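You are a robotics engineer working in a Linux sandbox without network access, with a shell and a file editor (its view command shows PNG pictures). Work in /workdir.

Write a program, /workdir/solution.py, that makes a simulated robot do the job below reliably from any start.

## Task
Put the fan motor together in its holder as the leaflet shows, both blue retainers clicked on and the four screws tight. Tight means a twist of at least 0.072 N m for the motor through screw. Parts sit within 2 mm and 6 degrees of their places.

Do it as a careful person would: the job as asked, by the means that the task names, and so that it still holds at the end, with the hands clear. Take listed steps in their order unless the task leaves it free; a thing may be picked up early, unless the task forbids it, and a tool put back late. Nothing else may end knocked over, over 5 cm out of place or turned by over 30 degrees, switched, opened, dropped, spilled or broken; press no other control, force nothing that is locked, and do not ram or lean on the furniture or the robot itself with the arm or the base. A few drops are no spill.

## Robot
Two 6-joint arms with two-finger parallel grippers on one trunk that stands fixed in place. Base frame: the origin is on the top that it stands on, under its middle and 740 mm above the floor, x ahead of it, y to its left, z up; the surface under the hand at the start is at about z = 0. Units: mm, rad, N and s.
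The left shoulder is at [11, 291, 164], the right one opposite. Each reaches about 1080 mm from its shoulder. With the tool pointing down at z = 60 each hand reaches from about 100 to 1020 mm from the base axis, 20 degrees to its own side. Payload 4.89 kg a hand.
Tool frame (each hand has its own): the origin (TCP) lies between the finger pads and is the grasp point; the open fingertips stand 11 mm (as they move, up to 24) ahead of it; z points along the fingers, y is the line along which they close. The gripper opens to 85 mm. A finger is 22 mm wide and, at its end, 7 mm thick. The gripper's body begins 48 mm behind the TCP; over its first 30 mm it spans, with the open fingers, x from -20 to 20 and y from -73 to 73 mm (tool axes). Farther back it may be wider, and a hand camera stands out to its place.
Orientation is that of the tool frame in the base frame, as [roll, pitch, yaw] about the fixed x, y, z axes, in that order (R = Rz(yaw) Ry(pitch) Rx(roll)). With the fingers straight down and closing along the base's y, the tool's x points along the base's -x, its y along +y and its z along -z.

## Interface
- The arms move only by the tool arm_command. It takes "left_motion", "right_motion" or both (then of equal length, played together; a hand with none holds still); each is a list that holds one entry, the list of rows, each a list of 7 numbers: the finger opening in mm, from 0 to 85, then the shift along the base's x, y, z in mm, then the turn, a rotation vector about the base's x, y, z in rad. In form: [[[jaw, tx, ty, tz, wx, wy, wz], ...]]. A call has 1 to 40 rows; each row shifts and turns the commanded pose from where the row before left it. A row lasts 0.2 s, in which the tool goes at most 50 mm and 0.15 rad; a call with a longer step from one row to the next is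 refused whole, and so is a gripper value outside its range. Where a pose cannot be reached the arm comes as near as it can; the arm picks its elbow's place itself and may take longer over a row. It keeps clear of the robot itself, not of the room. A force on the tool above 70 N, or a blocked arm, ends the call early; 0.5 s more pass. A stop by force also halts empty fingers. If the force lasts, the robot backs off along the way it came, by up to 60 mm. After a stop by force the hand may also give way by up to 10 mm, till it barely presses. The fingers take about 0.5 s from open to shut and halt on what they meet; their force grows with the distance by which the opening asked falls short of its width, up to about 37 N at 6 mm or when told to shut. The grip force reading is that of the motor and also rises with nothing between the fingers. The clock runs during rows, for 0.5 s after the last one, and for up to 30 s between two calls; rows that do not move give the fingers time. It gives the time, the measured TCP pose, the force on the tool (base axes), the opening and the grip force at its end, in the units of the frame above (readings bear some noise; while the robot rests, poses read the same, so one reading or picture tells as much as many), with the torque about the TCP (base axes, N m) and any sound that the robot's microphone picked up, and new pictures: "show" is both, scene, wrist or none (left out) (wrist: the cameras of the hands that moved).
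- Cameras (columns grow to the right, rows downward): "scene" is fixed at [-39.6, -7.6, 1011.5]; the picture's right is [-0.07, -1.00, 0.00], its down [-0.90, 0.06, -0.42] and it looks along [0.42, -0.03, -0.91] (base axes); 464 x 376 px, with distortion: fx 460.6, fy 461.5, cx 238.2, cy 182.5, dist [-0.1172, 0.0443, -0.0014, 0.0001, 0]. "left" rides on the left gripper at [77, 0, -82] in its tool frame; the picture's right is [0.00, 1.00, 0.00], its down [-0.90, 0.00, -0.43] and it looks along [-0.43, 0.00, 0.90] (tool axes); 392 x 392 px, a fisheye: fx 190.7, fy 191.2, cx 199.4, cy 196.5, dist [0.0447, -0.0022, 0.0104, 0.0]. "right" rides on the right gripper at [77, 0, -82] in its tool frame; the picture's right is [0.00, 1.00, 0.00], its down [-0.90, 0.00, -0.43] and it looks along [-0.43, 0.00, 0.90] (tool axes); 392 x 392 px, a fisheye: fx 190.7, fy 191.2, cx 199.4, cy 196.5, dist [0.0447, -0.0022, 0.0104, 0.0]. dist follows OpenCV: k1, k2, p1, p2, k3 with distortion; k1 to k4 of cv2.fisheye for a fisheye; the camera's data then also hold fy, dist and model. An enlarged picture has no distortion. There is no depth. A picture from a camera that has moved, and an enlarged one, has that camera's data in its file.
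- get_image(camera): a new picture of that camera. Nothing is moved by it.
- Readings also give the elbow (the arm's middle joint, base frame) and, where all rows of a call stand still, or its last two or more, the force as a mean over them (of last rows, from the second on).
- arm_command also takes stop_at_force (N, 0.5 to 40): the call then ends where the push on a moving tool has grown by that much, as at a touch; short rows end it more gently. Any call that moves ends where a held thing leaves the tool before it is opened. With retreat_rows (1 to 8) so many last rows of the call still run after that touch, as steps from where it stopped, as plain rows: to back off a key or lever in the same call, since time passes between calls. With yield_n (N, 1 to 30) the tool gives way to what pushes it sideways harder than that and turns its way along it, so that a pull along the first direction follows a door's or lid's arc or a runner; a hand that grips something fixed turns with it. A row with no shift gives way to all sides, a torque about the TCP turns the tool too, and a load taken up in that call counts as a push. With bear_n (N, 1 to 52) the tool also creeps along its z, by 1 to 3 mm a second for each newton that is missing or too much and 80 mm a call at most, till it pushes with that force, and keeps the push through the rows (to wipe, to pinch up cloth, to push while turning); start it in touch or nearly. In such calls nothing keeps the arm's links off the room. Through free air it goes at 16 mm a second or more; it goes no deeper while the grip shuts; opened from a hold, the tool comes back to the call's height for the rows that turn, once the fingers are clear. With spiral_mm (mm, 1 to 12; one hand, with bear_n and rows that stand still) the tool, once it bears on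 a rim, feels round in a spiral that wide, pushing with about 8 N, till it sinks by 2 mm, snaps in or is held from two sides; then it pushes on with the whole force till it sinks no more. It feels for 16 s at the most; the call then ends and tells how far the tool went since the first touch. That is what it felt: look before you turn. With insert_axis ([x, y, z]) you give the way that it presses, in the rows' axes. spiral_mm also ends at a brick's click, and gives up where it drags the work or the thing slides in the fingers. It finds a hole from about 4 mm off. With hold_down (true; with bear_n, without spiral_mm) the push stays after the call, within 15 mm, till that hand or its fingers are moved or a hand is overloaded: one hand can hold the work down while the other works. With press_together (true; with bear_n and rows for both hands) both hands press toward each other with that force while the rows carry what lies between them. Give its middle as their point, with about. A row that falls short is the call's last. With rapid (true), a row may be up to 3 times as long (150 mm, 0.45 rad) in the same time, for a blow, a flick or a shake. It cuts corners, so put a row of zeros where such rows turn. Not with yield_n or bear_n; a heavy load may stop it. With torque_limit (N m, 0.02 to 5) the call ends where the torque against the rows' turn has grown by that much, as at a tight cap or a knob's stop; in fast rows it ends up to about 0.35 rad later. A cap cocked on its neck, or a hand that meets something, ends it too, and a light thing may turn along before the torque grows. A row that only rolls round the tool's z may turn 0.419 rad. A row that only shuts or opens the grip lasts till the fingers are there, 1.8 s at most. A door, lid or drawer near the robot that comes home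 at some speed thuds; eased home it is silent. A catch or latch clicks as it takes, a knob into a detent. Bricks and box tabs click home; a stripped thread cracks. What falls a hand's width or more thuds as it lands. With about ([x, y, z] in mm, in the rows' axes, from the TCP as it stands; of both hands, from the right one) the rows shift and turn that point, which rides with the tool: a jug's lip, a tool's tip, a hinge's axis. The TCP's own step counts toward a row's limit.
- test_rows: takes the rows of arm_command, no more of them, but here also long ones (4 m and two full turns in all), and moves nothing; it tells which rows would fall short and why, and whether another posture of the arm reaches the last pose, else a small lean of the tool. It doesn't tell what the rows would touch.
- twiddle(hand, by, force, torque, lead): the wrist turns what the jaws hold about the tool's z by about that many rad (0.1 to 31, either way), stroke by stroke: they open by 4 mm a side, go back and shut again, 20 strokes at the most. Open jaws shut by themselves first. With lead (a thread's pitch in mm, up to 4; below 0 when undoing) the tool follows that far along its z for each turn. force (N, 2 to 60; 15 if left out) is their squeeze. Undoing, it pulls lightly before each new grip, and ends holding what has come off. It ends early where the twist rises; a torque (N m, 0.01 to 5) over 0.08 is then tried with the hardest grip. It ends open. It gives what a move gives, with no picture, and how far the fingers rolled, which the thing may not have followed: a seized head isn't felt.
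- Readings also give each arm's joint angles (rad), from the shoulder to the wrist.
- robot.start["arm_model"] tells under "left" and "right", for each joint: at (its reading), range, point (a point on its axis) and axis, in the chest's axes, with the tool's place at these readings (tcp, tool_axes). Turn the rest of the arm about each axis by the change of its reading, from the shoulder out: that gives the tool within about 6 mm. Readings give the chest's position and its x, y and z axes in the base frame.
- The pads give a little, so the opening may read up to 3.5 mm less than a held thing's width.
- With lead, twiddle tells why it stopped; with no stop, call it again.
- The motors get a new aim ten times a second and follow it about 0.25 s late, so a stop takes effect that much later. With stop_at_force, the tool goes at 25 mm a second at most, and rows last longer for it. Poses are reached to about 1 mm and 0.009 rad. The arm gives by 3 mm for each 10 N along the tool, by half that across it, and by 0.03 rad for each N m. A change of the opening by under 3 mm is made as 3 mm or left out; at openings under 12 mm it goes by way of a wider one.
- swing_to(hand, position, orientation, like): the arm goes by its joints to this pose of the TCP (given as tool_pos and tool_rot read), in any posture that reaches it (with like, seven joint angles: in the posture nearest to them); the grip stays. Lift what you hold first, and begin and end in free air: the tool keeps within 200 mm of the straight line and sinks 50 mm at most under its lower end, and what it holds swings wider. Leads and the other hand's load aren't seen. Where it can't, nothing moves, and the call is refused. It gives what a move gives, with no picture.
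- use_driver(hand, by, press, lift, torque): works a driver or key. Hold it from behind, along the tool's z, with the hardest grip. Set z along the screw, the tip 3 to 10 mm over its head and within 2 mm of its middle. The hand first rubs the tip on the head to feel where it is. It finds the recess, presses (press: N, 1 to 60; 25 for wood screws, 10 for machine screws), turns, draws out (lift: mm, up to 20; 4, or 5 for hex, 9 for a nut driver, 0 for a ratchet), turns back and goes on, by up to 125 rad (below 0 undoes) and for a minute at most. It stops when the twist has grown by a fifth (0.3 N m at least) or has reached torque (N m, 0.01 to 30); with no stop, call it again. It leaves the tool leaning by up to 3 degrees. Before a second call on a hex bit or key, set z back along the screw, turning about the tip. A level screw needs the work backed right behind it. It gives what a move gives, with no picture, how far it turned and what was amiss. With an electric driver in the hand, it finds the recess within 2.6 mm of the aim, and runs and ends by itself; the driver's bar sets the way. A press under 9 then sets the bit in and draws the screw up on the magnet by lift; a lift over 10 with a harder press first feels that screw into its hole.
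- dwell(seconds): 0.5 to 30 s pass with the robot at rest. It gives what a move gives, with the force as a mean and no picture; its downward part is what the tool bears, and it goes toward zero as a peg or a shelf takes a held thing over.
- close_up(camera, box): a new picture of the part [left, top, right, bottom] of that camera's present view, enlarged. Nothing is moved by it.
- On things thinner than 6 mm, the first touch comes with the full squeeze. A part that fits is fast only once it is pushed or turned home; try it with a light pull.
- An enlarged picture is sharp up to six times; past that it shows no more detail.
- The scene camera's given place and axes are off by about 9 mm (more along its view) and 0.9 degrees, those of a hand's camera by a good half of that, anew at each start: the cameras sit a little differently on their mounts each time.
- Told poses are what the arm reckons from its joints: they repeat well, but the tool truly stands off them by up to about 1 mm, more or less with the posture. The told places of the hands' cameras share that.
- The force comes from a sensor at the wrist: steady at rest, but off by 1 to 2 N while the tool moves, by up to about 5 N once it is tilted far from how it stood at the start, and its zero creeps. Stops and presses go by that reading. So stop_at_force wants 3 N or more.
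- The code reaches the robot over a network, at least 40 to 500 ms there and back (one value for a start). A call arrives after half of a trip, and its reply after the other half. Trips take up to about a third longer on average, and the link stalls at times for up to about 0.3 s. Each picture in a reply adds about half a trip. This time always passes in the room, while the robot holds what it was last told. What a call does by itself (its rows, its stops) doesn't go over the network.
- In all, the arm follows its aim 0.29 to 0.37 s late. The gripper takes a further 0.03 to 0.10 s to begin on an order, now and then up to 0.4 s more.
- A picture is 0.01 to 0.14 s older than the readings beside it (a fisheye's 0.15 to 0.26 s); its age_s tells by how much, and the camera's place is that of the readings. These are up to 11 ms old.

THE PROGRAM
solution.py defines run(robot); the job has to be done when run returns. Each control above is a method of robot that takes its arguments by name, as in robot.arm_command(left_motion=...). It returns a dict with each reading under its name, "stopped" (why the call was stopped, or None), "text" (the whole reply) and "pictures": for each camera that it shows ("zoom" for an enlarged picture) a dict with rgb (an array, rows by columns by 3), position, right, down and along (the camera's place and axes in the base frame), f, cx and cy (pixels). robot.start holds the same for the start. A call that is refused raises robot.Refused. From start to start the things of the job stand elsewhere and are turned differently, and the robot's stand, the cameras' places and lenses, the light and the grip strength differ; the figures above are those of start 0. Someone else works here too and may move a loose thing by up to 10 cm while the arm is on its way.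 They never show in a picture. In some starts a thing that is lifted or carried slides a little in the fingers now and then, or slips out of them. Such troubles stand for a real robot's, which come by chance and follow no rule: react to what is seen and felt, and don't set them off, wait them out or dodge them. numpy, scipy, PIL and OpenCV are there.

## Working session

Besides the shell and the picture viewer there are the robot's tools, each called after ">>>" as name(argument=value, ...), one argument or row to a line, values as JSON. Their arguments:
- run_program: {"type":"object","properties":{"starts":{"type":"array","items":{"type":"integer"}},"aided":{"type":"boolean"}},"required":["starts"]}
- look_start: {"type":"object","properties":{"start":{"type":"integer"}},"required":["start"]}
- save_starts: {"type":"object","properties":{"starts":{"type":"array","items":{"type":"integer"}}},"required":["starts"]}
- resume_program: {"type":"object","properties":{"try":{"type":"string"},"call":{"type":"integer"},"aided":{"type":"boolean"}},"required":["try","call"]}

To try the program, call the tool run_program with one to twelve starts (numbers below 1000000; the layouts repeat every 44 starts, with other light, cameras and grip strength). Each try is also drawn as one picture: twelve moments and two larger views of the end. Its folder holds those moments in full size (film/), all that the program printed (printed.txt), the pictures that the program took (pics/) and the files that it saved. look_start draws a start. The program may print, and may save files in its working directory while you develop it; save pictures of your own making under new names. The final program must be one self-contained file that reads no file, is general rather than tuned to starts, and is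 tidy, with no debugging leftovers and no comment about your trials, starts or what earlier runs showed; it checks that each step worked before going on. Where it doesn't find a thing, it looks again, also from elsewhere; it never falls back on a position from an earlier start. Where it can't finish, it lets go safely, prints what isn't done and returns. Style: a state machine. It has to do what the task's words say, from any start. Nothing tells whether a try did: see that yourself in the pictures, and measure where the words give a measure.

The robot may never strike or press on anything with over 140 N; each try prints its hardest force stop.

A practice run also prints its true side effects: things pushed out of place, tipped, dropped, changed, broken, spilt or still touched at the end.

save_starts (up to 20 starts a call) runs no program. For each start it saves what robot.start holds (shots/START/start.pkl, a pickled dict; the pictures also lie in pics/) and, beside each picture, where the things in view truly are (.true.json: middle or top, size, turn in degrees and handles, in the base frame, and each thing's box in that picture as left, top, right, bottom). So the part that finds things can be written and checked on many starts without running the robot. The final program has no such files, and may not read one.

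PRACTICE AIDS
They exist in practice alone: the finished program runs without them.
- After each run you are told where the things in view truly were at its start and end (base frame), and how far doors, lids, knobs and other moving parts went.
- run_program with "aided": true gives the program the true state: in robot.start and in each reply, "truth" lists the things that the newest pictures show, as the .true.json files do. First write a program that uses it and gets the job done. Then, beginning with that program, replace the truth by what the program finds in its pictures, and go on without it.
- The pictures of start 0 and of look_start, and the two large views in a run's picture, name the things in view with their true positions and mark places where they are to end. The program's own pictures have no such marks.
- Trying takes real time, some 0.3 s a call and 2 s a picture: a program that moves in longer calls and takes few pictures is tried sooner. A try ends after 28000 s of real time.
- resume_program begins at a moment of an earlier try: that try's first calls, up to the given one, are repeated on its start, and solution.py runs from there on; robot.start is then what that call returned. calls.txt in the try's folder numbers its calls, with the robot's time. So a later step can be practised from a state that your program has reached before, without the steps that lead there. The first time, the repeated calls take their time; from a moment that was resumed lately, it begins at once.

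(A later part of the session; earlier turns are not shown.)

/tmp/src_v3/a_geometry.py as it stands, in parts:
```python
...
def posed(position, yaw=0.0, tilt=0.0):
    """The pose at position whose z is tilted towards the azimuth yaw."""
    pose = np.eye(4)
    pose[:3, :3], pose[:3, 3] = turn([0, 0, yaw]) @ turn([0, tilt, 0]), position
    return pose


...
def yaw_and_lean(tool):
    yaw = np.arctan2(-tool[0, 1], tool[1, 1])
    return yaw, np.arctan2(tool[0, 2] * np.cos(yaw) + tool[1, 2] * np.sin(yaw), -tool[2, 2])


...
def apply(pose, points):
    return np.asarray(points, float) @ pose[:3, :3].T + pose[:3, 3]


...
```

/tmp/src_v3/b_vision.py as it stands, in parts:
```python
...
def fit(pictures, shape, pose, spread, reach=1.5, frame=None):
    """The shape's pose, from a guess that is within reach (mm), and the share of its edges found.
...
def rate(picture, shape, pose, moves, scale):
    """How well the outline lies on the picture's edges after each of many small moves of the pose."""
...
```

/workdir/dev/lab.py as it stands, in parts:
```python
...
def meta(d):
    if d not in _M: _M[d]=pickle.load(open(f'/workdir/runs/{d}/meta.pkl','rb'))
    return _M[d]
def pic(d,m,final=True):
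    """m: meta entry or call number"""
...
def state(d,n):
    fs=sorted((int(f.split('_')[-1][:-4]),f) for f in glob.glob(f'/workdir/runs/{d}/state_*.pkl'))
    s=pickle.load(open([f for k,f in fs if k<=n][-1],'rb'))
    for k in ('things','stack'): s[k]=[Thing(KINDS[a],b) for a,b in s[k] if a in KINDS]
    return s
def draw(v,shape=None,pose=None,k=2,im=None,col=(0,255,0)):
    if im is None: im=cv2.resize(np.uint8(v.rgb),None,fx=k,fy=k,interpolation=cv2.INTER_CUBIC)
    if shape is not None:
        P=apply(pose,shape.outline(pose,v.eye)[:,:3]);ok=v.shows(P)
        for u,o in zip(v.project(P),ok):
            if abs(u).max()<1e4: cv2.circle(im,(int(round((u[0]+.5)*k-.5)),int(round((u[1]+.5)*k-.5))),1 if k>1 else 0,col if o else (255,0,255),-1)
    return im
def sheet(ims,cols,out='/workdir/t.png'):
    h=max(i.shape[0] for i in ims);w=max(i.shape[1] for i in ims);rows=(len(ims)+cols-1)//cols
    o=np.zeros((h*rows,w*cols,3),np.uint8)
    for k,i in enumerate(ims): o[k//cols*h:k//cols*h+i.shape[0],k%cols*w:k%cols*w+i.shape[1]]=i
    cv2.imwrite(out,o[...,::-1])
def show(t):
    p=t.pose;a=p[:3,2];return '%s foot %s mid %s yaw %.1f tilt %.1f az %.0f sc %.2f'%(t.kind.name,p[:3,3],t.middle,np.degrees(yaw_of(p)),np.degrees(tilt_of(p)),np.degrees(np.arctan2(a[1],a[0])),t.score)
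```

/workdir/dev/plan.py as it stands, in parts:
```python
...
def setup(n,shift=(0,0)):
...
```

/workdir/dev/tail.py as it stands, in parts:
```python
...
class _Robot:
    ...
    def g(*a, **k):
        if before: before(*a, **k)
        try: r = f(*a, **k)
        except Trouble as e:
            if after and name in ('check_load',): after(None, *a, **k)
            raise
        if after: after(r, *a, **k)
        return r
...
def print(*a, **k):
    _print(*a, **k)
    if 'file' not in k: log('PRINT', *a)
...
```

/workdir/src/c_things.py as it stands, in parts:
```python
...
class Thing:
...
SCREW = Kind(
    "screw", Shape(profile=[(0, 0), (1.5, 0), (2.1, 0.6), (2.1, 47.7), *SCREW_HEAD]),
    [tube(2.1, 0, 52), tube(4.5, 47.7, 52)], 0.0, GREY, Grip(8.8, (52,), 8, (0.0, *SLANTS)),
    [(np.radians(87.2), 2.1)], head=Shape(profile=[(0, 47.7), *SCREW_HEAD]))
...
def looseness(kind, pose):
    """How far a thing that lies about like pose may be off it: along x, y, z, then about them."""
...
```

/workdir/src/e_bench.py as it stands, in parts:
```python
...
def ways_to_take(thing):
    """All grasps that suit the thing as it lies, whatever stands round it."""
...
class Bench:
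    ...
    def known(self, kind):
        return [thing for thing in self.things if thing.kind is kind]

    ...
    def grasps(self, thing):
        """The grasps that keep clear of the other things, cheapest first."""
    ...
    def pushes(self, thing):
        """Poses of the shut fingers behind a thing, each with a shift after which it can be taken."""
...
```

```bash
cd /workdir && n=$(grep "screw is not where" runs/030_start24/log.txt | head -1 | awk '{print $1}'); W=260 ./lg 030_start24 $((n-8)) $((n+30)) a | grep -v "nominal\|  test\|STATE" | sed "s/    \. arm//; s/  */ /g; s/ foot \[[^]]*\] mid / /; s/^ *\([0-9]*\) [0-9.]* /\1 /;s/{'stop_at_force': \(.\)}/s\1/" | cut -c1-150 | head -n 32; echo ...; W=260 ./lg 030_start24 $((n+30)) 2000 | grep -v "nominal\|STATE RECOVER\|STATE FIND\|screw \[\]" | sed 's/  */ /g; s/ foot \[[^]]*\] mid / /; s/^ *\([0-9]*\) [0-9.]* /\1 /' | cut -c1-150 | head -n 60
```

```text
500 r 10 s4 [ 410.5 -249.7 72.9] [-0. 0.] F [ 0.5 -0.2 0.4] w 17.6 g 0.1 
501 r 2 [ 410.5 -249.7 73. ] [-0. 0.] F [ 0.4 -0.1 0.9] w 8.8 g 46.8 
502 r 5 [ 410.7 -249.6 105.4] [-0. -0.] F [ 0.4 0. -0.3] w 8.8 g 46.9 
503 load right in tool [ 0.85 -0.01 68.99] screw [ 409.89 -249.81 62.41] yaw -0.3 tilt 0.8 sc 0.53 
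505 r 24 [ 380.4 -137.3 123.9] [-118. 1.] F [0.6 0. 0.2] w 8.8 g 46.7 
507 r 14 [344.5 -1.8 248.3] [-118. 1.] F [ 0.5 -0.6 -0.2] w 8.8 g 45.1 
508 follow 0.29 [ 8.43 0.27 69.01]
508 load right in tool [ 0.85 -0.01 68.99] screw [344.58 -1.66 205.3 ] yaw -117.6 tilt 0.2 sc 0.53 
508 PRINT place: the screw is not where the fingers took it
509 r 2 [344.5 -1.7 253.2] [-118. 1.] F [ 0.5 0.1 -0.4] w 8.8 g 45.4 
511 r 8 [345.1 -1.6 248.7] [-118. 1.] F [0.5 0.5 0.1] w 8.8 g 45.5 
512 follow 0.37 [ 9.18 0.04 69.03]
512 load right in tool [ 0.85 -0.01 68.99] screw [345.18 -1.46 205.7 ] yaw -117.6 tilt 0.2 sc 0.53 
512 PRINT place: the screw is not where the fingers took it
513 r 2 [345.2 -1.7 253.8] [-118. 1.] F [ 0.4 0.5 -0.1] w 8.8 g 45.5 
515 r 22 [ 410.6 -249.5 139.7] [-0. 0.] F [ 0.4 0.7 -0.3] w 8.8 g 45.1 
516 r 14 s5 [ 410.9 -249.4 83.8] [-0. 0.] F [0.4 0.1 0.5] w 8.8 g 44.3 
517 r 40 s4 [ 411.1 -250.1 56. ] [-0. 0.] F [0.7 0. 0.9] w 8.8 g 45.2 TOUCH 
518 r 24 s4 [ 411.1 -250.1 56. ] [-0. 0.] F [0.8 0.1 1. ] w 8.8 g 45.0 TOUCH 
519 r 2 [ 411. -250.1 56.2] [-0. 0.] F [0.2 0.1 0.9] w 17.3 g 0.1 
520 r 4 [ 410.9 -250.2 100.4] [-0. 0.] F [ 0.2 0.3 -0.3] w 17.3 g 0.0 
522 r 8 [ 410.1 -218.7 105.4] [-0. 0.] F [ 0.3 -0.3 0. ] w 17.3 g 0.0 
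522 grasp right [ 410.1 -218.86 72.49] [-0.06 0. ] held [ 0. 0. 68.49] 
523 measure screw 0.72 tint [-0.14 -0.21 0.18]
523 examined screw [ 410.33 -219.45 30. ] yaw -0.1 tilt 0.0 sc 1.00 
525 r 8 [ 410.2 -218.7 105.4] [-0. -0.] F [ 0.3 -0.1 0.1] w 17.3 g 0.1 
525 grasp right [ 410.33 -219.45 72.49] [-0.06 0. ] held [ 0. 0. 68.49] 
526 r 4 s5 [ 410.2 -219.9 86.6] [-0. -0.] F [0.5 0. 0.3] w 17.3 g 0.1 
527 r 10 s4 [ 410.2 -219.5 72.7] [-0. -0.] F [ 0.6 -0.1 0.6] w 17.3 g 0.0 
528 r 2 [ 410.2 -219.6 72.7] [-0. -0.] F [ 0.9 -0.2 0.5] w 8.8 g 46.2 
529 r 5 [ 409.9 -219.6 105.5] [-0. -0.] F [ 0.8 0.2 -1.1] w 8.8 g 47.2 
530 load right in tool [ 0.51 0.6 68.7 ] screw [ 409.29 -219.15 62.8 ] yaw -0.1 tilt 0.6 sc 0.64 
...
539 lowered foot [344.32 -1.06 56.61] home [345.25 -1.48 57. ]
541 == STATE CONFIRM 10 screw cpu 165
547 measure screw 0.77 tint [-0.07 -0.02 0.85]
547 sighted screw [344.53 -0.5 83.22] yaw 0.1 tilt 0.2 sc 0.77 miss [-0.72 0.98 0.22] 
547 == STATE PICK 11 screw cpu 165
549 grasp right [ 410.14 -188.86 72.49] [-30.06 0. ] held [ 0. 0. 68.49] 
550 measure screw 0.67 tint [0.11 0.14 0.31]
550 examined screw [ 410.22 -189.77 30. ] yaw -0.1 tilt 0.0 sc 1.00 
552 grasp right [ 410.22 -189.77 72.49] [-30.06 0. ] held [ 0. 0. 68.49] 
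557 load right in tool [ 0.14 0.34 67.8 ] screw [ 410.44 -189.39 63.2 ] yaw -30.1 tilt 0.3 sc 0.70 
557 == STATE PLACE 11 screw cpu 168
562 load right in tool [ 0.96 0.22 67.81] screw [295.13 -51.71 205.59] yaw 28.0 tilt 0.4 sc 0.55 
576 lowered foot [296.89 -49.69 58.78] home [296.34 -50.57 57. ]
578 == STATE CONFIRM 11 screw cpu 168
584 measure screw 0.65 tint [ 0. -0.01 0.24]
584 sighted screw [295.78 -49.71 83.31] yaw 0.1 tilt 0.2 sc 0.65 miss [-0.56 0.86 0.31] 
584 == STATE PICK 12 screw cpu 169
586 grasp right [ 410.25 -249.58 72.49] [104.94 0. ] held [ 0. 0. 68.49] 
587 measure screw 0.68 tint [0.17 0.19 0.05]
587 examined screw [ 410.25 -249.65 30. ] yaw -0.1 tilt 0.0 sc 1.00 
589 grasp right [ 410.25 -249.65 72.49] [104.94 0. ] held [ 0. 0. 68.49] 
594 load right in tool [ 0.6 -0.05 68.3 ] screw [ 410.32 -249.89 63.6 ] yaw 104.7 tilt 0.4 sc 0.58 
594 == STATE PLACE 12 screw cpu 171
599 load right in tool [ 0.74 1.17 68.3 ] screw [296.3 -1.29 206.09] yaw -28.0 tilt 0.3 sc 0.70 
604 lowered foot [295.68 -1.34 57.2 ] home [296.25 -1.57 57. ]
606 == STATE CONFIRM 12 screw cpu 171
612 measure screw 0.72 tint [0. 0.01 0.27]
612 sighted screw [294.74 -0.49 83.33] yaw 0.1 tilt 0.2 sc 0.72 miss [-1.51 1.09 0.33] 
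612 == STATE PICK 13 screw cpu 171
614 grasp right [ 410.04 -278.86 72.49] [59.94 0. ] held [ 0. 0. 68.49] 
615 measure screw 0.62 tint [ 0.16 0.17 -0.25]
615 examined screw [ 409.67 -279.02 30. ] yaw -0.1 tilt 0.0 sc 1.00 
617 grasp right [ 409.67 -279.02 72.49] [59.94 0. ] held [ 0. 0. 68.49] 
622 load right in tool [ 0. 0.57 68.21] screw [ 409.46 -279.23 63.69] yaw 60.1 tilt 0.3 sc 0.60 
622 == STATE PLACE 13 screw cpu 173
626 PRINT place: the screw slipped out of the right hand
627 == STATE CONFIRM 13 screw cpu 173
633 measure screw 0.17 tint [-0.12 -0.08 1.03]
633 sighted screw [346.02 -52.8 82.88] yaw 0.1 tilt 0.0 sc 0.17 miss [ 0.68 -2.32 -0.12] 
639 locate screw ['0.45 t89 a90 [298. -18. 11.]', '0.37 t86 a91 [291. -16. 52.]', '0.36 t86 a91 [281. -12. 91.]']
639 seek screw [319.61 -24.79 80. ] -> None 
639 PRINT confirm: the screw does not sit in its place
674 locate screw ['0.46 t92 a-179 [ 308. -114. 3.]', '0.44 t88 a-176 [ 308. -113. 2.]']
674 seek screw [ 323.06 -111.2 3.36] -> screw [ 308.47 -114.02 2.95] yaw 1.0 tilt 91.9 sc 0.46 
674 found screw [ 308.47 -114.02 2.95] yaw 1.0 tilt 91.9 sc 0.46
674 == STATE PICK 13 screw cpu 179
674 == STATE NUDGE 13 screw cpu 179
674 PRINT nudge: neither hand can get at the screw
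711 locate screw ['0.36 t89 a-87 [53. 1. 10.]', '0.34 t84 a91 [51. 6. 5.]']
711 seek screw [51.52 4.24 3.39] -> None 
719 locate screw ['0.51 t88 a-178 [ 309. -114. -0.]']
719 seek screw [ 323.19 -111.8 3.38] -> screw [ 308.82 -113.67 -0.28] yaw -177.9 tilt 87.8 sc 0.51 
719 found screw [ 308.82 -113.67 -0.28] yaw -177.9 tilt 87.8 sc 0.51
719 == STATE PICK 13 screw cpu 186
719 == STATE NUDGE 13 screw cpu 186
719 PRINT nudge: neither hand can get at the screw
754 seek screw [ 325.41 -302.37 3.37] -> None 
762 locate screw ['0.35 t84 a102 [531. 225. 12.]', '0.29 t92 a88 [527. 221. 9.]']
762 seek screw [530.08 220.9 3.37] -> None 
770 seek screw [ 325.77 -116.17 3.36] -> None 
```

```bash
cd /workdir && cat > /tmp/v.py <<'E'
exec(open('/workdir/dev/lab.py').read())
d='030_start24'
ims=[]
ns=[503,508,512,562]+[m['n'] for m in meta(d) if 668<=m['n']<=674]+[m['n'] for m in meta(d) if m['who']=='examine' and m['n']>770][:2]
print(ns)
for n in ns:
    p=pic(d,n);m=p.m
    im=draw(p,SCREW.shape,p.tool@m['load'][1],k=1) if m['load'] else np.uint8(p.rgb)
    ims.append(im)
sheet(ims,4)
E
python /tmp/v.py;  W=260 ./lg 030_start24 770 1000 | grep  "examine\|locate screw \['0.[45]\|grasp\|PRINT\|measure" | sed 's/  */ /g; s/ foot \[[^]]*\] mid / /; s/^ *\([0-9]*\) [0-9.]* /\1 /' | cut -c1-150 | head -n 16
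```

```text
[503, 508, 512, 562, 668, 671, 674, 924, 928]
918 PRINT find: no screw is to be seen
923 grasp right [ 410.07 -248.86 72.49] [-0.06 0. ] held [ 0. 0. 68.49] 
924 measure screw 0.24 tint [ 0.04 0.02 -0.34]
924 PRINT pick: the screw is no longer where it was seen
927 grasp right [ 410.04 -278.86 72.49] [-0.06 0. ] held [ 0. 0. 68.49] 
928 measure screw 0.26 tint [ 0.06 0.08 -0.01]
928 PRINT pick: the screw is no longer where it was seen
931 grasp right [ 410.1 -218.86 72.49] [-0.06 0. ] held [ 0. 0. 68.49] 
932 measure screw 0.21 tint [ 0.04 0.01 -0.38]
932 PRINT pick: the screw is no longer where it was seen
935 grasp right [ 410.14 -188.86 72.49] [-0.06 0. ] held [ 0. 0. 68.49] 
936 measure screw 0.17 tint [ 0.06 0.07 -0.2 ]
936 PRINT pick: the screw is no longer where it was seen
981 locate screw ['0.52 t86 a-178 [ 308. -114. 0.]', '0.49 t87 a-178 [ 308. -114. 6.]']
981 PRINT nudge: neither hand can get at the screw
```

View /workdir/t.png

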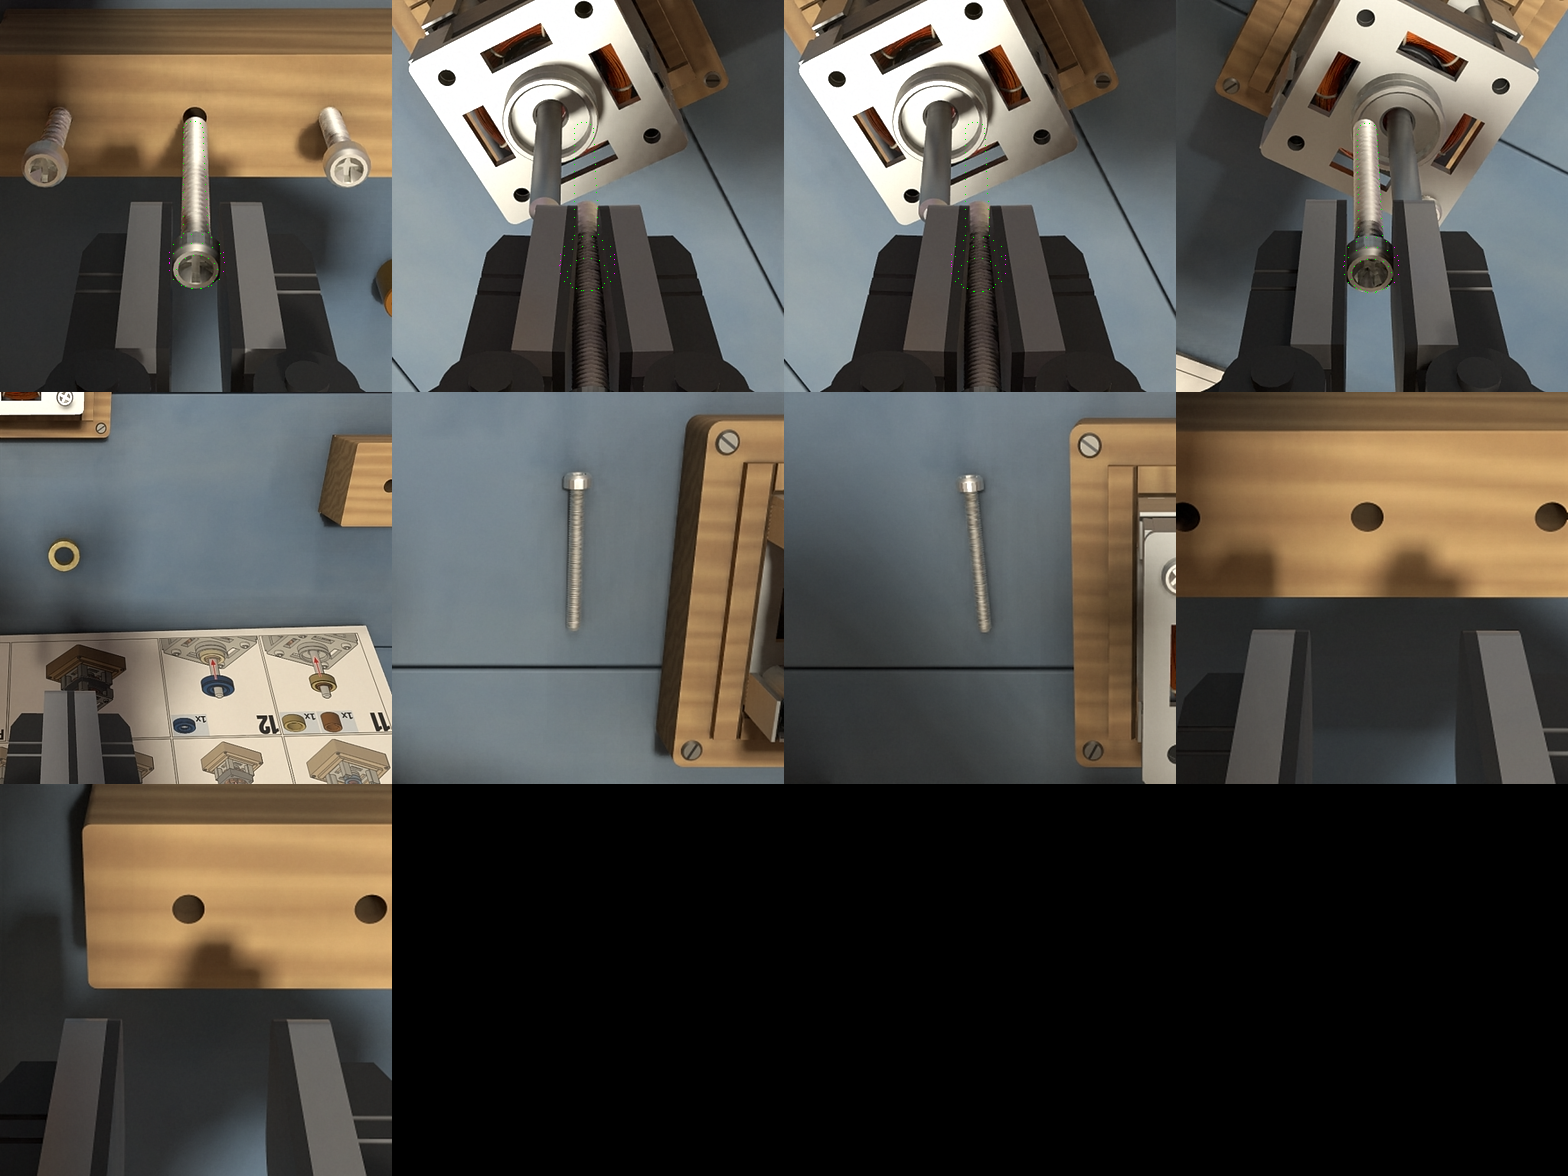

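```bash
cd /workdir && cat > /tmp/v.py <<'E'
exec(open('/workdir/dev/plan.py').read().split('def trial')[0])
f,job,b=setup(8)
d='030_start24'
s=state(d,674)
b.things,b.stack=s['things'],s['stack']
t=b.known(SCREW)[0];print(show(t))
ps=[pic(d,671),pic(d,674)]
ims=[]
for tilt in (87.2,):
    pose=posed([334.3,-113.5,2.1],np.radians(181),np.radians(tilt))
    pose,share=fit(ps,SCREW.shape,pose,looseness(SCREW,pose),2.0)
    t2=Thing(SCREW,pose,share);print(show(t2),[rate(p,SCREW.shape,pose,np.eye(4)[None],1) for p in ps])
    ims+=[draw(p,SCREW.shape,pose,k=4)[200:1100,500:950] for p in ps]
sheet(ims,4)
for tt in (t,t2):
    b.things=[x for x in b.things if x.kind is not SCREW]
    t0=time.time();print(len(list(ways_to_take(tt))),[(g.cost,g.direct) for g in itertools.islice(b.grasps(tt),2)])
    print([(np.round(a[:3,3]),np.degrees(yaw_and_lean(a)).round(),c.round()) for a,c in itertools.islice(b.pushes(tt),3)],time.time()-t0)
for xy,yaw in (((300,-180),0),((300,-180),90),((300,-180),180),((300,-180),270)):
    tt=Thing(SCREW,posed([*xy,2.1],np.radians(yaw),np.radians(87.2)))
    print(yaw,len(list(ways_to_take(tt))),[(round(g.cost),g.direct,np.degrees(yaw_and_lean(g.tool)).round(),g.tool[:3,3].round(1),apply(g.held,[0,0,52]).round(1)) for g in itertools.islice(b.grasps(tt),2)])
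E
OMP_NUM_THREADS=1 python /tmp/v.py 2>&1 | cut -c1-330
```

```text
Traceback (most recent call last):
  File "/tmp/v.py", line 6, in <module>
    t=b.known(SCREW)[0];print(show(t))
      ~~~~~~~~~~~~~~^^^
IndexError: list index out of range
```

View /workdir/t.png

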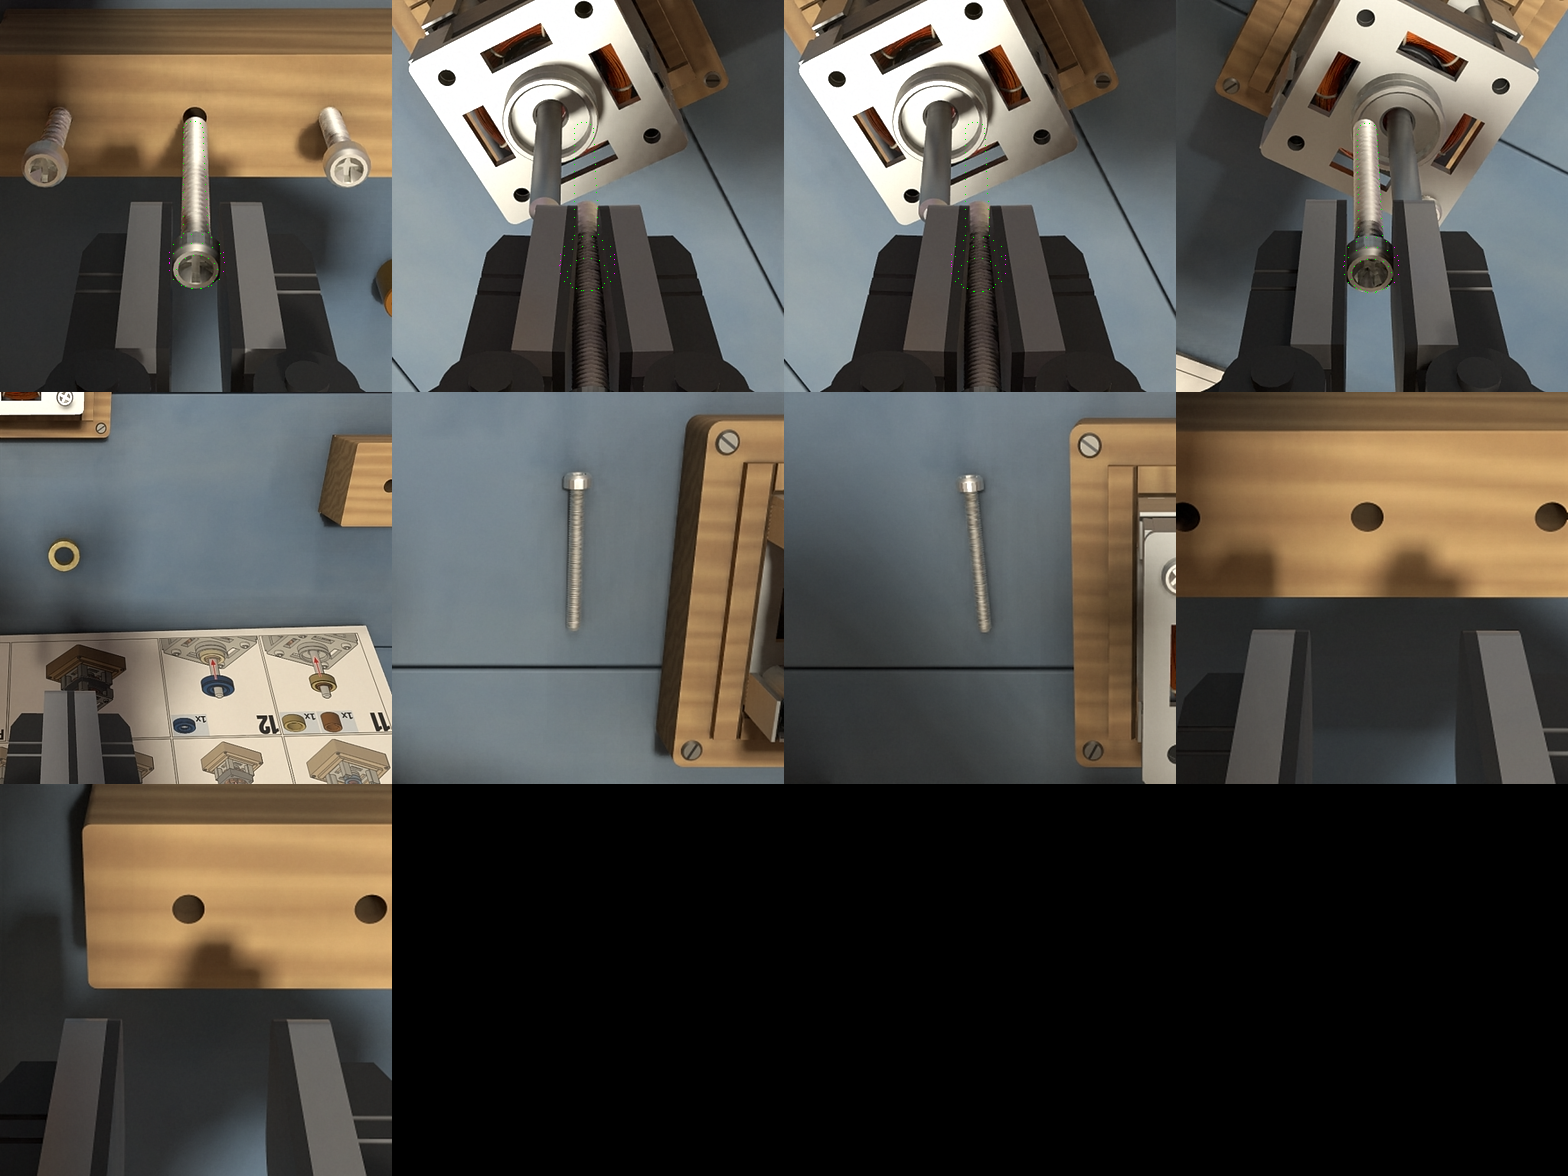

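```bash
cd /workdir && sed -i 's/^t=b.known(SCREW)\[0\];print(show(t))/t=Thing(SCREW,posed([334.4,-113.6,3.8],np.radians(181),np.radians(91.9)));print(show(t))/; s/\[200:1100,500:950\]/[250:1000,550:900]/' /tmp/v.py && OMP_NUM_THREADS=1 python /tmp/v.py 2>&1 | cut -c1-330
```

```text
screw foot [ 334.4 -113.6    3.8] mid [ 308.42 -114.05    2.94] yaw 1.0 tilt 91.9 az -179 sc 1.00
screw foot [ 334.34 -113.19    2.32] mid [ 308.38 -114.14    3.46] yaw -177.9 tilt 87.5 az -178 sc 0.44 [array([0.43]), array([0.34])]
0 []
[] 2.0383505821228027
36 []
[(array([ 342., -128.,   26.]), array([67.,  0.]), array([-33.,  14.,   0.])), (array([ 343., -127.,   28.]), array([67., 15.]), array([-39.,  16.,   0.])), (array([ 341., -131.,   28.]), array([67., 30.]), array([-44.,  18.,   0.]))] 1.2323582172393799
0 36 [(19, True, array([ -0., -27.]), array([ 353.2, -180. ,   27.2]), array([-9.1,  0. , 20.6])), (19, True, array([ -0., -27.]), array([ 352.1, -180. ,   27.2]), array([-10.2,   0. ,  20.1]))]
90 36 [(27, False, array([90.,  0.]), array([ 300. , -128.1,   25.2]), array([ 0. ,  0. , 20.5])), (30, False, array([90.,  0.]), array([ 300. , -132.1,   25.2]), array([-4. ,  0. , 20.5]))]
180 36 [(27, True, array([180., -27.]), array([ 247.9, -180. ,   27.2]), array([-10.2,   0. ,  20.1])), (27, True, array([180., -27.]), array([ 246.8, -180. ,   27.2]), array([-9.1,  0. , 20.6]))]
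270 36 [(22, True, array([-90., -27.]), array([ 300. , -233.2,   27.2]), array([-9.1,  0. , 20.6])), (22, True, array([-90., -27.]), array([ 300. , -232.1,   27.2]), array([-10.2,   0. ,  20.1]))]
```

```bash
cd /workdir && c() { sed "s/    \. arm//; s/  */ /g; s/ foot \[[^]]*\] mid / /; s/^ *\([0-9]*\) [0-9.]* /\1 /;s/{'stop_at_force': \(.\)}/s\1/" | cut -c1-130; }; n=$(grep "STATE PLACE 5 " runs/030_start25/log.txt | head -1 | awk '{print $1}'); W=260 ./lg 030_start25 $((n-14)) $((n+130)) a | grep "load\|examined\|PRINT\|lowered\|sighted\|TOUCH" | awk '/TOUCH/{k++; if(k>4&&k%6)next} {print}' | c | head -n 24; grep "calibrated\|sighted rear" runs/030_start25/log.txt | tail -n 3 | c; echo;  n=$(grep "STATE PLACE 6 " runs/030_start29/log.txt | head -1 | awk '{print $1}'); W=260 ./lg 030_start29 $((n-16)) $((n+110)) a | grep "load\|examined\|grasp\|PRINT\|lowered\|sighted\|TOUCH" | awk '/TOUCH/{k++; if(k>4&&k%6)next} {print}' | c | head -n 24
```

```text
245 sighted washer [319.82 -74.5 56.71] yaw -0.5 tilt 0.2 sc 0.77 miss [-0.41 -0.52 0.21] 
248 examined stator [480.91 99.14 21. ] yaw 2.2 tilt 0.0 sc 0.79 
255 load left in tool [ 0.51 0.16 36.11] stator [480.43 99.39 69.69] yaw 2.2 tilt 0.4 sc 0.90 
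258 load left in tool [ 0.28 0.06 36.03] stator [320.62 -74.04 100.37] yaw -0.3 tilt 0.5 sc 0.81 
262 l 12 s5 [320. -74.1 90. ] [90. -0.] F [ 1.4 -0.8 -2.2] w 62.0 g 42.8 TOUCH 
263 l 5 s5 [320. -74.2 90. ] [90. -0.] F [ 1. -0.4 -2.3] w 62.0 g 42.6 TOUCH 
266 l 7 s5 [321.3 -74.3 90.4] [90. -0.] F [ 0.1 -0.4 -4.7] w 62.0 g 42.3 TOUCH 
267 l 6 s5 [321.2 -74.3 90.1] [90. -0.] F [ 0.3 -0.3 -3.1] w 62.0 g 42.8 TOUCH 
275 l 5 s5 [320.5 -73.5 90.1] [90. -0.] F [ 0.7 -0.5 -5. ] w 62.0 g 42.3 TOUCH 
295 l 6 s5 [319.5 -75.1 90. ] [90. -0.] F [ 0.1 0.7 -2.4] w 62.0 g 42.3 TOUCH 
307 l 8 s5 [322. -72.5 93.1] [90. -0.] F [-1.4 -0.2 -3. ] w 62.0 g 42.2 TOUCH 
319 l 10 s5 [319.5 -73.4 91.7] [90. -0.] F [ 1.9 -0.7 -5. ] w 62.0 g 42.4 TOUCH 
329 l 8 s5 [318.9 -75.6 92.8] [90. -0.] F [ 0.4 0.6 -4.8] w 62.0 g 42.7 TOUCH 
341 l 6 s5 [321.4 -75.2 90.5] [90. -0.] F [-0.8 0. -4.6] w 62.0 g 42.0 TOUCH 
342 PRINT place: the stator does not go into its place
346 load left in tool [ 0.17 0.12 41.05] stator [320.28 -73.9 95.15] yaw -0.5 tilt 0.2 sc 0.92 
354 lowered foot [320.03 -74.08 49.45] home [320.23 -73.99 49. ]
363 sighted stator [319.61 -74.45 70.34] yaw -0.5 tilt 0.3 sc 0.82 miss [-0.61 -0.46 0.34] 
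369 examined rotor [483.39 157.89 16.35] yaw 28.6 tilt 89.5 sc 0.67 
376 load left in tool [106.32 0.14 19.4 ] rotor [482.76 157.72 64.98] yaw 41.3 tilt 89.4 sc 0.82 
74 calibrated left [ 1.82 1.06 -2.53] [0.54 3.47 1.81] bias [ 0.47 -0.89 0. ] holder [319.88 -74.79] -0.21120609796718248
85 calibrated right [ 2.5 4.02 -0.73] [-2.93 -5.85 -9.32] bias [ 0.13 -0.01 0. ] holder [319.98 -74.19] -0.29445977897425024
110 sighted rear end shield [320.21 -73.95 47.22] yaw -0.5 tilt 0.1 sc 0.63 miss [0.22 0.24 0.22] 

284 sighted stator [270.04 -24.86 69.99] yaw -0.6 tilt 0.1 sc 0.85 miss [ 0.22 0.46 -0.01] 
286 grasp left [397.01 296.03 27.75] [-39.61 -30.06] held [91.8 0. 65.48] 
290 examined rotor [368.31 313.61 18.52] yaw -39.4 tilt 89.8 sc 0.70 
292 grasp left [392.07 294.15 31.46] [-39.32 -29.75] held [87.8 0. 65.48] 
293 examined rotor [368.32 313.54 18.49] yaw -39.5 tilt 89.8 sc 0.70 
295 grasp left [392.07 294.04 31.4 ] [-39.39 -29.8 ] held [87.8 0. 65.48] 
300 load left in tool [88.66 0.22 65.92] rotor [367.58 313.85 74.73] yaw -77.1 tilt 89.6 sc 0.62 
303 load left in tool [89.03 -0.19 66.18] rotor [269.05 -25.38 183.26] yaw -45.7 tilt 0.7 sc 0.55 
311 l 40 s5 [261.2 -16. 167.6] [-45. 60.] F [ 0.6 -0.7 2.4] w 8.0 g 46.8 TOUCH 
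312 l 40 s5 [261.1 -15.9 167.6] [-45. 60.] F [ 0.4 -0.9 2.6] w 8.0 g 47.1 TOUCH 
315 l 40 s5 [262.5 -16.7 167.8] [-45. 60.] F [ 1. -1.2 3.2] w 8.0 g 46.9 TOUCH 
316 l 40 s5 [262.4 -16.7 167.8] [-45. 60.] F [ 0.5 -1.3 3.6] w 8.0 g 47.2 TOUCH 
323 l 40 s5 [261.9 -14.9 167.6] [-45. 60.] F [0.4 0. 3. ] w 8.0 g 46.8 TOUCH 
335 l 40 s5 [260. -17.2 167.8] [-45. 60.] F [-0.3 0.7 4.7] w 8.0 g 47.1 TOUCH 
351 l 40 s5 [262.2 -14.5 167.8] [-45. 60.] F [-0.7 0.4 5.1] w 8.0 g 46.9 TOUCH 
366 l 39 s5 [259. -14.5 166. ] [-45. 60.] F [ 0.1 -0.9 0.7] w 8.0 g 46.7 TOUCH 
382 l 40 s5 [260.5 -18. 167.7] [-45. 60.] F [-0.9 0.4 4.7] w 8.0 g 46.8 TOUCH 
391 PRINT place: the rotor does not go into its place
395 load left in tool [88.09 -0.07 66.8 ] rotor [270.21 -25.5 184.54] yaw -44.9 tilt 0.5 sc 0.62 
400 l 39 s5 [262.1 -15.7 117.9] [-45. 59.] F [ 0.2 -0.2 3.4] w 8.0 g 46.5 TOUCH 
400 lowered foot [270.06 -25.37 8.03] home [269.82 -25.32 8. ]
408 sighted rotor [271.12 -25.4 86.64] yaw -0.4 tilt 0.2 sc 0.69 miss [ 1.3 -0.08 0.64] 
```

```bash
cd /workdir && c() { sed "s/    \. arm//; s/  */ /g; s/ foot \[[^]]*\] mid / /; s/^ *\([0-9]*\) [0-9.]* /\1 /;s/{'stop_at_force': \(.\)}/s\1/" | cut -c1-${1:-125}; }; a=$(grep "STATE PICK 7 " runs/030_start25/log.txt | head -1 | awk '{print $1}'); b=$(grep "STATE PLACE 7 " runs/030_start25/log.txt | head -1 | awk '{print $1}'); W=260 ./lg 030_start25 $a $b a | grep "load\|examined\|grasp\|PRINT\|found\|TOUCH\|arm . 2 \|left the\|NUDGE" | c | head -n 40; echo; a=$(grep "STATE PICK 7 " runs/030_start29/log.txt | head -1 | awk '{print $1}'); b=$(grep "STATE PLACE 7 " runs/030_start29/log.txt | head -1 | awk '{print $1}'); W=260 ./lg 030_start29 $a $b a | grep "load\|examined\|grasp\|PRINT\|found\|TOUCH\|arm . 2 \|left the\|NUDGE" | c | head -n 24
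```

```text
455 grasp right [ 352.39 -267.59 29.48] [-0. 0.] held [ 0. 0. 29.48] 
456 examined sleeve [ 350.95 -267.24 5. ] yaw 0.0 tilt 0.0 sc 0.74 
458 grasp right [ 350.95 -267.24 29.48] [-0. 0.] held [ 0. 0. 29.48] 
460 r 2 [ 351.8 -267.3 40.8] [-0. 0.] F [ 0. -0.2 -0.6] w 23.2 g 0.0 
461 r 2 [ 350.9 -267.2 39.8] [-0. 0.] F [ 0.3 -0.4 -0.5] w 23.2 g 0.1 
463 r 2 [ 350.7 -267.4 29.1] [-0. 0.] F [ 0.2 -0.6 -0.2] w 14.0 g 42.5 
464 r 7 [ 350.4 -267.3 85.1] [-0. 0.] F [ 0.3 -0.3 -0.9] w 0.0 g 32.4 the held thing left the tool 
464 PRINT pick: the sleeve slipped out of the right hand
465 r 2 [ 350.5 -267.3 85.1] [-0. 0.] F [ 0.3 -0.4 -1. ] w 0.0 g 33.1 
473 grasp right [ 350.95 -267.24 29.48] [30. 0.] held [ 0. 0. 29.48] 
477 PRINT pick: the sleeve is no longer where it was seen
478 r 2 [ 315.5 -207.1 84.4] [30. -0.] F [ 0.1 -0.4 -0.5] w 0.0 g 34.2 
512 found sleeve [ 365.29 -198.68 4.97] yaw 88.8 tilt 90.8 sc 0.62
518 == STATE NUDGE 7 sleeve cpu 77
539 == STATE NUDGE 7 sleeve cpu 81
560 == STATE NUDGE 7 sleeve cpu 85
583 grasp right [ 463.78 -176.64 22.05] [ 98.5 -60.18] held [-0.93 0. 29.33] INDIRECT
584 examined sleeve [ 467.11 -196.49 6.64] yaw 105.2 tilt 89.9 sc 0.58 
586 grasp right [ 464.08 -176.75 22.13] [ 98.72 -59.9 ] held [-0.88 0. 29.37] INDIRECT
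588 r 17 s4 [ 464.3 -176.6 21.4] [ 98. -60.] F [-1. -0.6 -0.7] w 22.8 g 0.1 TOUCH 
589 r 2 [ 464.3 -176.6 21.6] [ 98. -60.] F [-1.1 -0.3 -0.4] w 14.0 g 43.0 
590 r 7 [ 464.2 -176.6 65.1] [ 98. -60.] F [-1.1 -0.4 -1.6] w 0.0 g 34.5 the held thing left the tool 
590 PRINT pick: the sleeve slipped out of the right hand
591 r 2 [ 464.3 -176.6 65.1] [ 98. -60.] F [-0.9 -0.5 -1.6] w 8.0 g 0.1 
593 r 2 [ 464.3 -176.6 81.3] [ 98. -60.] F [-0.9 0.1 -1.6] w 0.0 g 34.6 
601 grasp right [ 464.08 -176.75 22.13] [ 98.72 -59.9 ] held [-0.88 0. 29.37] INDIRECT
602 PRINT pick: the sleeve is no longer where it was seen
603 r 2 [ 463.3 -177.1 81. ] [ 99. -60.] F [-0.6 -0.2 -1. ] w 30.8 g 0.1 
604 r 2 [ 463.4 -177.1 81. ] [ 99. -60.] F [-0.9 -0.6 -0.9] w 30.8 g 0.1 
605 r 2 [ 463.4 -177.1 81. ] [ 99. -60.] F [-0.7 -0.3 -0.9] w 0.0 g 34.5 
633 found sleeve [ 463.41 -175.71 5. ] yaw 0.0 tilt 0.0 sc 0.78
641 grasp right [ 463.41 -175.71 29.48] [90. 0.] held [ 0. 0. 29.48] 
642 examined sleeve [ 464.85 -175.63 5. ] yaw 0.0 tilt 0.0 sc 0.78 
644 grasp right [ 464.85 -175.63 29.48] [90. 0.] held [ 0. 0. 29.48] 
647 r 2 [ 464.3 -175.7 29.8] [90. -0.] F [-0.2 -0.7 -0.2] w 13.5 g 42.4 
649 load right in tool [ 0.34 0.26 29.78] sleeve [ 463.8 -176.04 59.22] yaw 89.8 tilt 0.0 sc 0.90 

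416 grasp left [ 199.03 -365.55 26.77] [-150. 15.] held [ 3.18 0. 26.86] INDIRECT
417 examined sleeve [ 195.45 -368.67 5. ] yaw 0.0 tilt 0.0 sc 0.71 
419 grasp left [ 198.81 -366.73 26.77] [-150. 15.] held [ 3.18 0. 26.86] INDIRECT
421 l 18 s4 [ 198.9 -365.2 26.3] [-150. 15.] F [ 1. -0.6 1.4] w 20.3 g 0.0 TOUCH 
422 l 2 [ 198.9 -365.2 26.2] [-150. 15.] F [ 0.7 -0.2 0.3] w 0.0 g 34.7 
422 PRINT pick: the fingers did not close on the sleeve
423 l 2 [ 199. -365.2 26.4] [-150. 15.] F [ 0.6 -0.3 1.2] w 8.0 g 0.1 
425 l 2 [ 199.1 -365.3 86. ] [-150. 15.] F [0.6 0. 0.7] w 0.0 g 37.4 
433 grasp left [ 198.81 -366.73 26.77] [-150. 15.] held [ 3.18 0. 26.86] INDIRECT
437 PRINT pick: the sleeve is no longer where it was seen
438 l 2 [ 185.8 -292.5 85.4] [-150. 15.] F [ 0.3 -0.2 0.2] w 30.8 g 0.0 
439 l 2 [ 185.9 -292.3 86.5] [-150. 15.] F [ 0.5 -0.2 0.1] w 30.8 g 0.1 
440 l 2 [ 185.9 -292.3 86.4] [-150. 15.] F [ 0.6 -0.3 0.2] w 0.0 g 38.2 
472 found sleeve [ 195.76 -446.48 5. ] yaw 0.0 tilt 0.0 sc 0.75
485 grasp right [ 199.65 -447.52 26.84] [165. 30.] held [ 9.93 0. 25.26] INDIRECT
486 examined sleeve [ 195.94 -446.83 5. ] yaw 0.0 tilt 0.0 sc 0.75 
488 grasp right [ 199.83 -447.87 26.84] [165. 30.] held [ 9.93 0. 25.26] INDIRECT
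490 r 16 s4 [ 200.3 -448.3 26.1] [165. 30.] F [-0.9 -0.4 -0.3] w 22.8 g 0.0 TOUCH 
491 r 2 [ 200.4 -448.3 26.4] [165. 30.] F [-1.3 0. 1.2] w 14.1 g 46.8 
493 load right in tool [ 8.75 0.04 25.2 ] sleeve [ 195.06 -446.48 64.99] yaw 165.0 tilt 0.1 sc 0.89 
497 r 13 s4 [ 276.6 -216.3 26.4] [-45. 30.] F [ 1.4 -0.4 2.7] w 14.1 g 46.6 TOUCH 
498 r 3 s4 [ 276.7 -216.4 26.4] [-45. 30.] F [ 1.6 -0.4 2.2] w 14.1 g 47.4 TOUCH 
499 r 2 [ 276.6 -216.4 26.4] [-45. 30.] F [ 1.5 -0.8 2.1] w 22.8 g 0.1 
502 grasp right [ 280. -220. 29.48] [-45. 0.] held [ 0. 0. 29.48] 
```

```bash
cd /workdir && c() { sed "s/    \. arm//; s/  */ /g; s/ foot \[[^]]*\] mid / /; s/^ *\([0-9]*\) [0-9.]* /\1 /;s/{'stop_at_force': \(.\)}/s\1/" | cut -c1-${1:-125}; }; a=$(grep "STATE PICK 6 " runs/030_start31/log.txt | head -1 | awk '{print $1}'); b=$(grep "STATE FIND 7 " runs/030_start31/log.txt | head -1 | awk '{print $1}'); W=260 ./lg 030_start31 $a $b a | grep "load\|examined\|PRINT\|found\|TOUCH\|left the\|NUDGE\|follow\|ASIDE" | c | head -n 48
```

```text
283 examined rotor [465.31 192.08 17.01] yaw -99.9 tilt 89.8 sc 0.73 
287 l 27 s4 [447.9 149.6 24.7] [-113. -45.] F [-0.3 -1.9 2.2] w 23.7 g 0.0 TOUCH 
290 load left in tool [81.33 0.41 92.9 ] rotor [465.12 192.28 75.53] yaw -115.7 tilt 89.5 sc 0.60 
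292 l 24 [448. 150.4 167.8] [-113. -45.] F [-0.2 -1.3 0.8] w 0.0 g 33.8 the held thing left the tool 
292 PRINT place: the rotor slipped out of the left hand
307 PRINT confirm: the rotor does not sit in its place
336 found rotor [457.28 176.92 17. ] yaw 66.5 tilt 90.0 sc 0.75
344 examined rotor [457.71 176.18 17.28] yaw 61.6 tilt 90.2 sc 0.75 
350 l 7 [443.7 144.1 76. ] [-114. -30.] F [ 0.3 -1.3 0.3] w 0.0 g 33.4 the held thing left the tool 
350 PRINT pick: the rotor slipped out of the left hand
359 examined rotor [452.76 167.3 16.52] yaw 52.5 tilt 90.2 sc 0.75 
362 examined rotor [453.1 168.53 16.52] yaw 55.0 tilt 90.2 sc 0.75 
369 follow 0.48 [100.81 0.17 89.51]
369 load left in tool [100.81 0.17 89.51] rotor [453.44 168.54 60.24] yaw -6.5 tilt 90.0 sc 0.48 
372 follow 0.47 [100.6 -0.16 89.67]
372 load left in tool [100.81 0.17 89.51] rotor [320.55 -24.87 183.88] yaw -90.1 tilt 0.1 sc 0.48 
372 PRINT place: the rotor is not where the fingers took it
376 follow 0.46 [100.86 -0. 89.07]
376 load left in tool [100.81 0.17 89.51] rotor [319.94 -24.91 184.95] yaw -89.6 tilt 0.1 sc 0.48 
376 PRINT place: the rotor is not where the fingers took it
377 == STATE PUT_ASIDE 6 rotor cpu 90
382 l 25 s4 [239.9 96.9 46.5] [ 45. -30.] F [ 0.7 0.5 -2.3] w 8.0 g 42.3 TOUCH 
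383 l 17 s4 [239.7 97.1 46.5] [ 45. -30.] F [ 0.4 0.6 -2.3] w 8.0 g 41.6 TOUCH 
391 examined rotor [212.24 47.95 15.72] yaw 46.6 tilt 90.4 sc 1.00 
394 examined rotor [211.6 47.98 15.72] yaw 46.5 tilt 90.4 sc 1.00 
398 l 26 s4 [188.3 21.5 43. ] [-133. -31.] F [-0.3 -1.9 1.7] w 24.3 g 1.0 TOUCH 
399 l 24 s4 [188.3 21.7 42.9] [-133. -31.] F [-0.1 -1.9 1.8] w 24.3 g 1.3 TOUCH 
399 PRINT pick: the fingers met something at the rotor
408 examined rotor [219.54 56.33 16.53] yaw 48.1 tilt 89.5 sc 1.00 
411 examined rotor [219.09 55.53 16.68] yaw 47.6 tilt 89.0 sc 1.00 
415 l 27 s4 [249.7 87. 24.9] [ 47. -44.] F [-0.1 0.8 0.8] w 24.0 g 0.1 TOUCH 
418 load left in tool [81.21 -0.23 92.33] rotor [218.86 55.48 76.27] yaw 47.8 tilt 88.7 sc 0.84 
421 load left in tool [81.68 -0.42 91.95] rotor [320.45 -24.58 185.17] yaw -0.1 tilt 0.6 sc 0.91 
426 l 2 s5 [311.8 -25.4 133.4] [ 0. 45.] F [ 0.5 -1.4 1.4] w 8.0 g 42.0 TOUCH 
427 l 4 s5 [311.7 -25.4 133.4] [ 0. 46.] F [ 0.9 -1.7 2. ] w 8.0 g 41.7 TOUCH 
```

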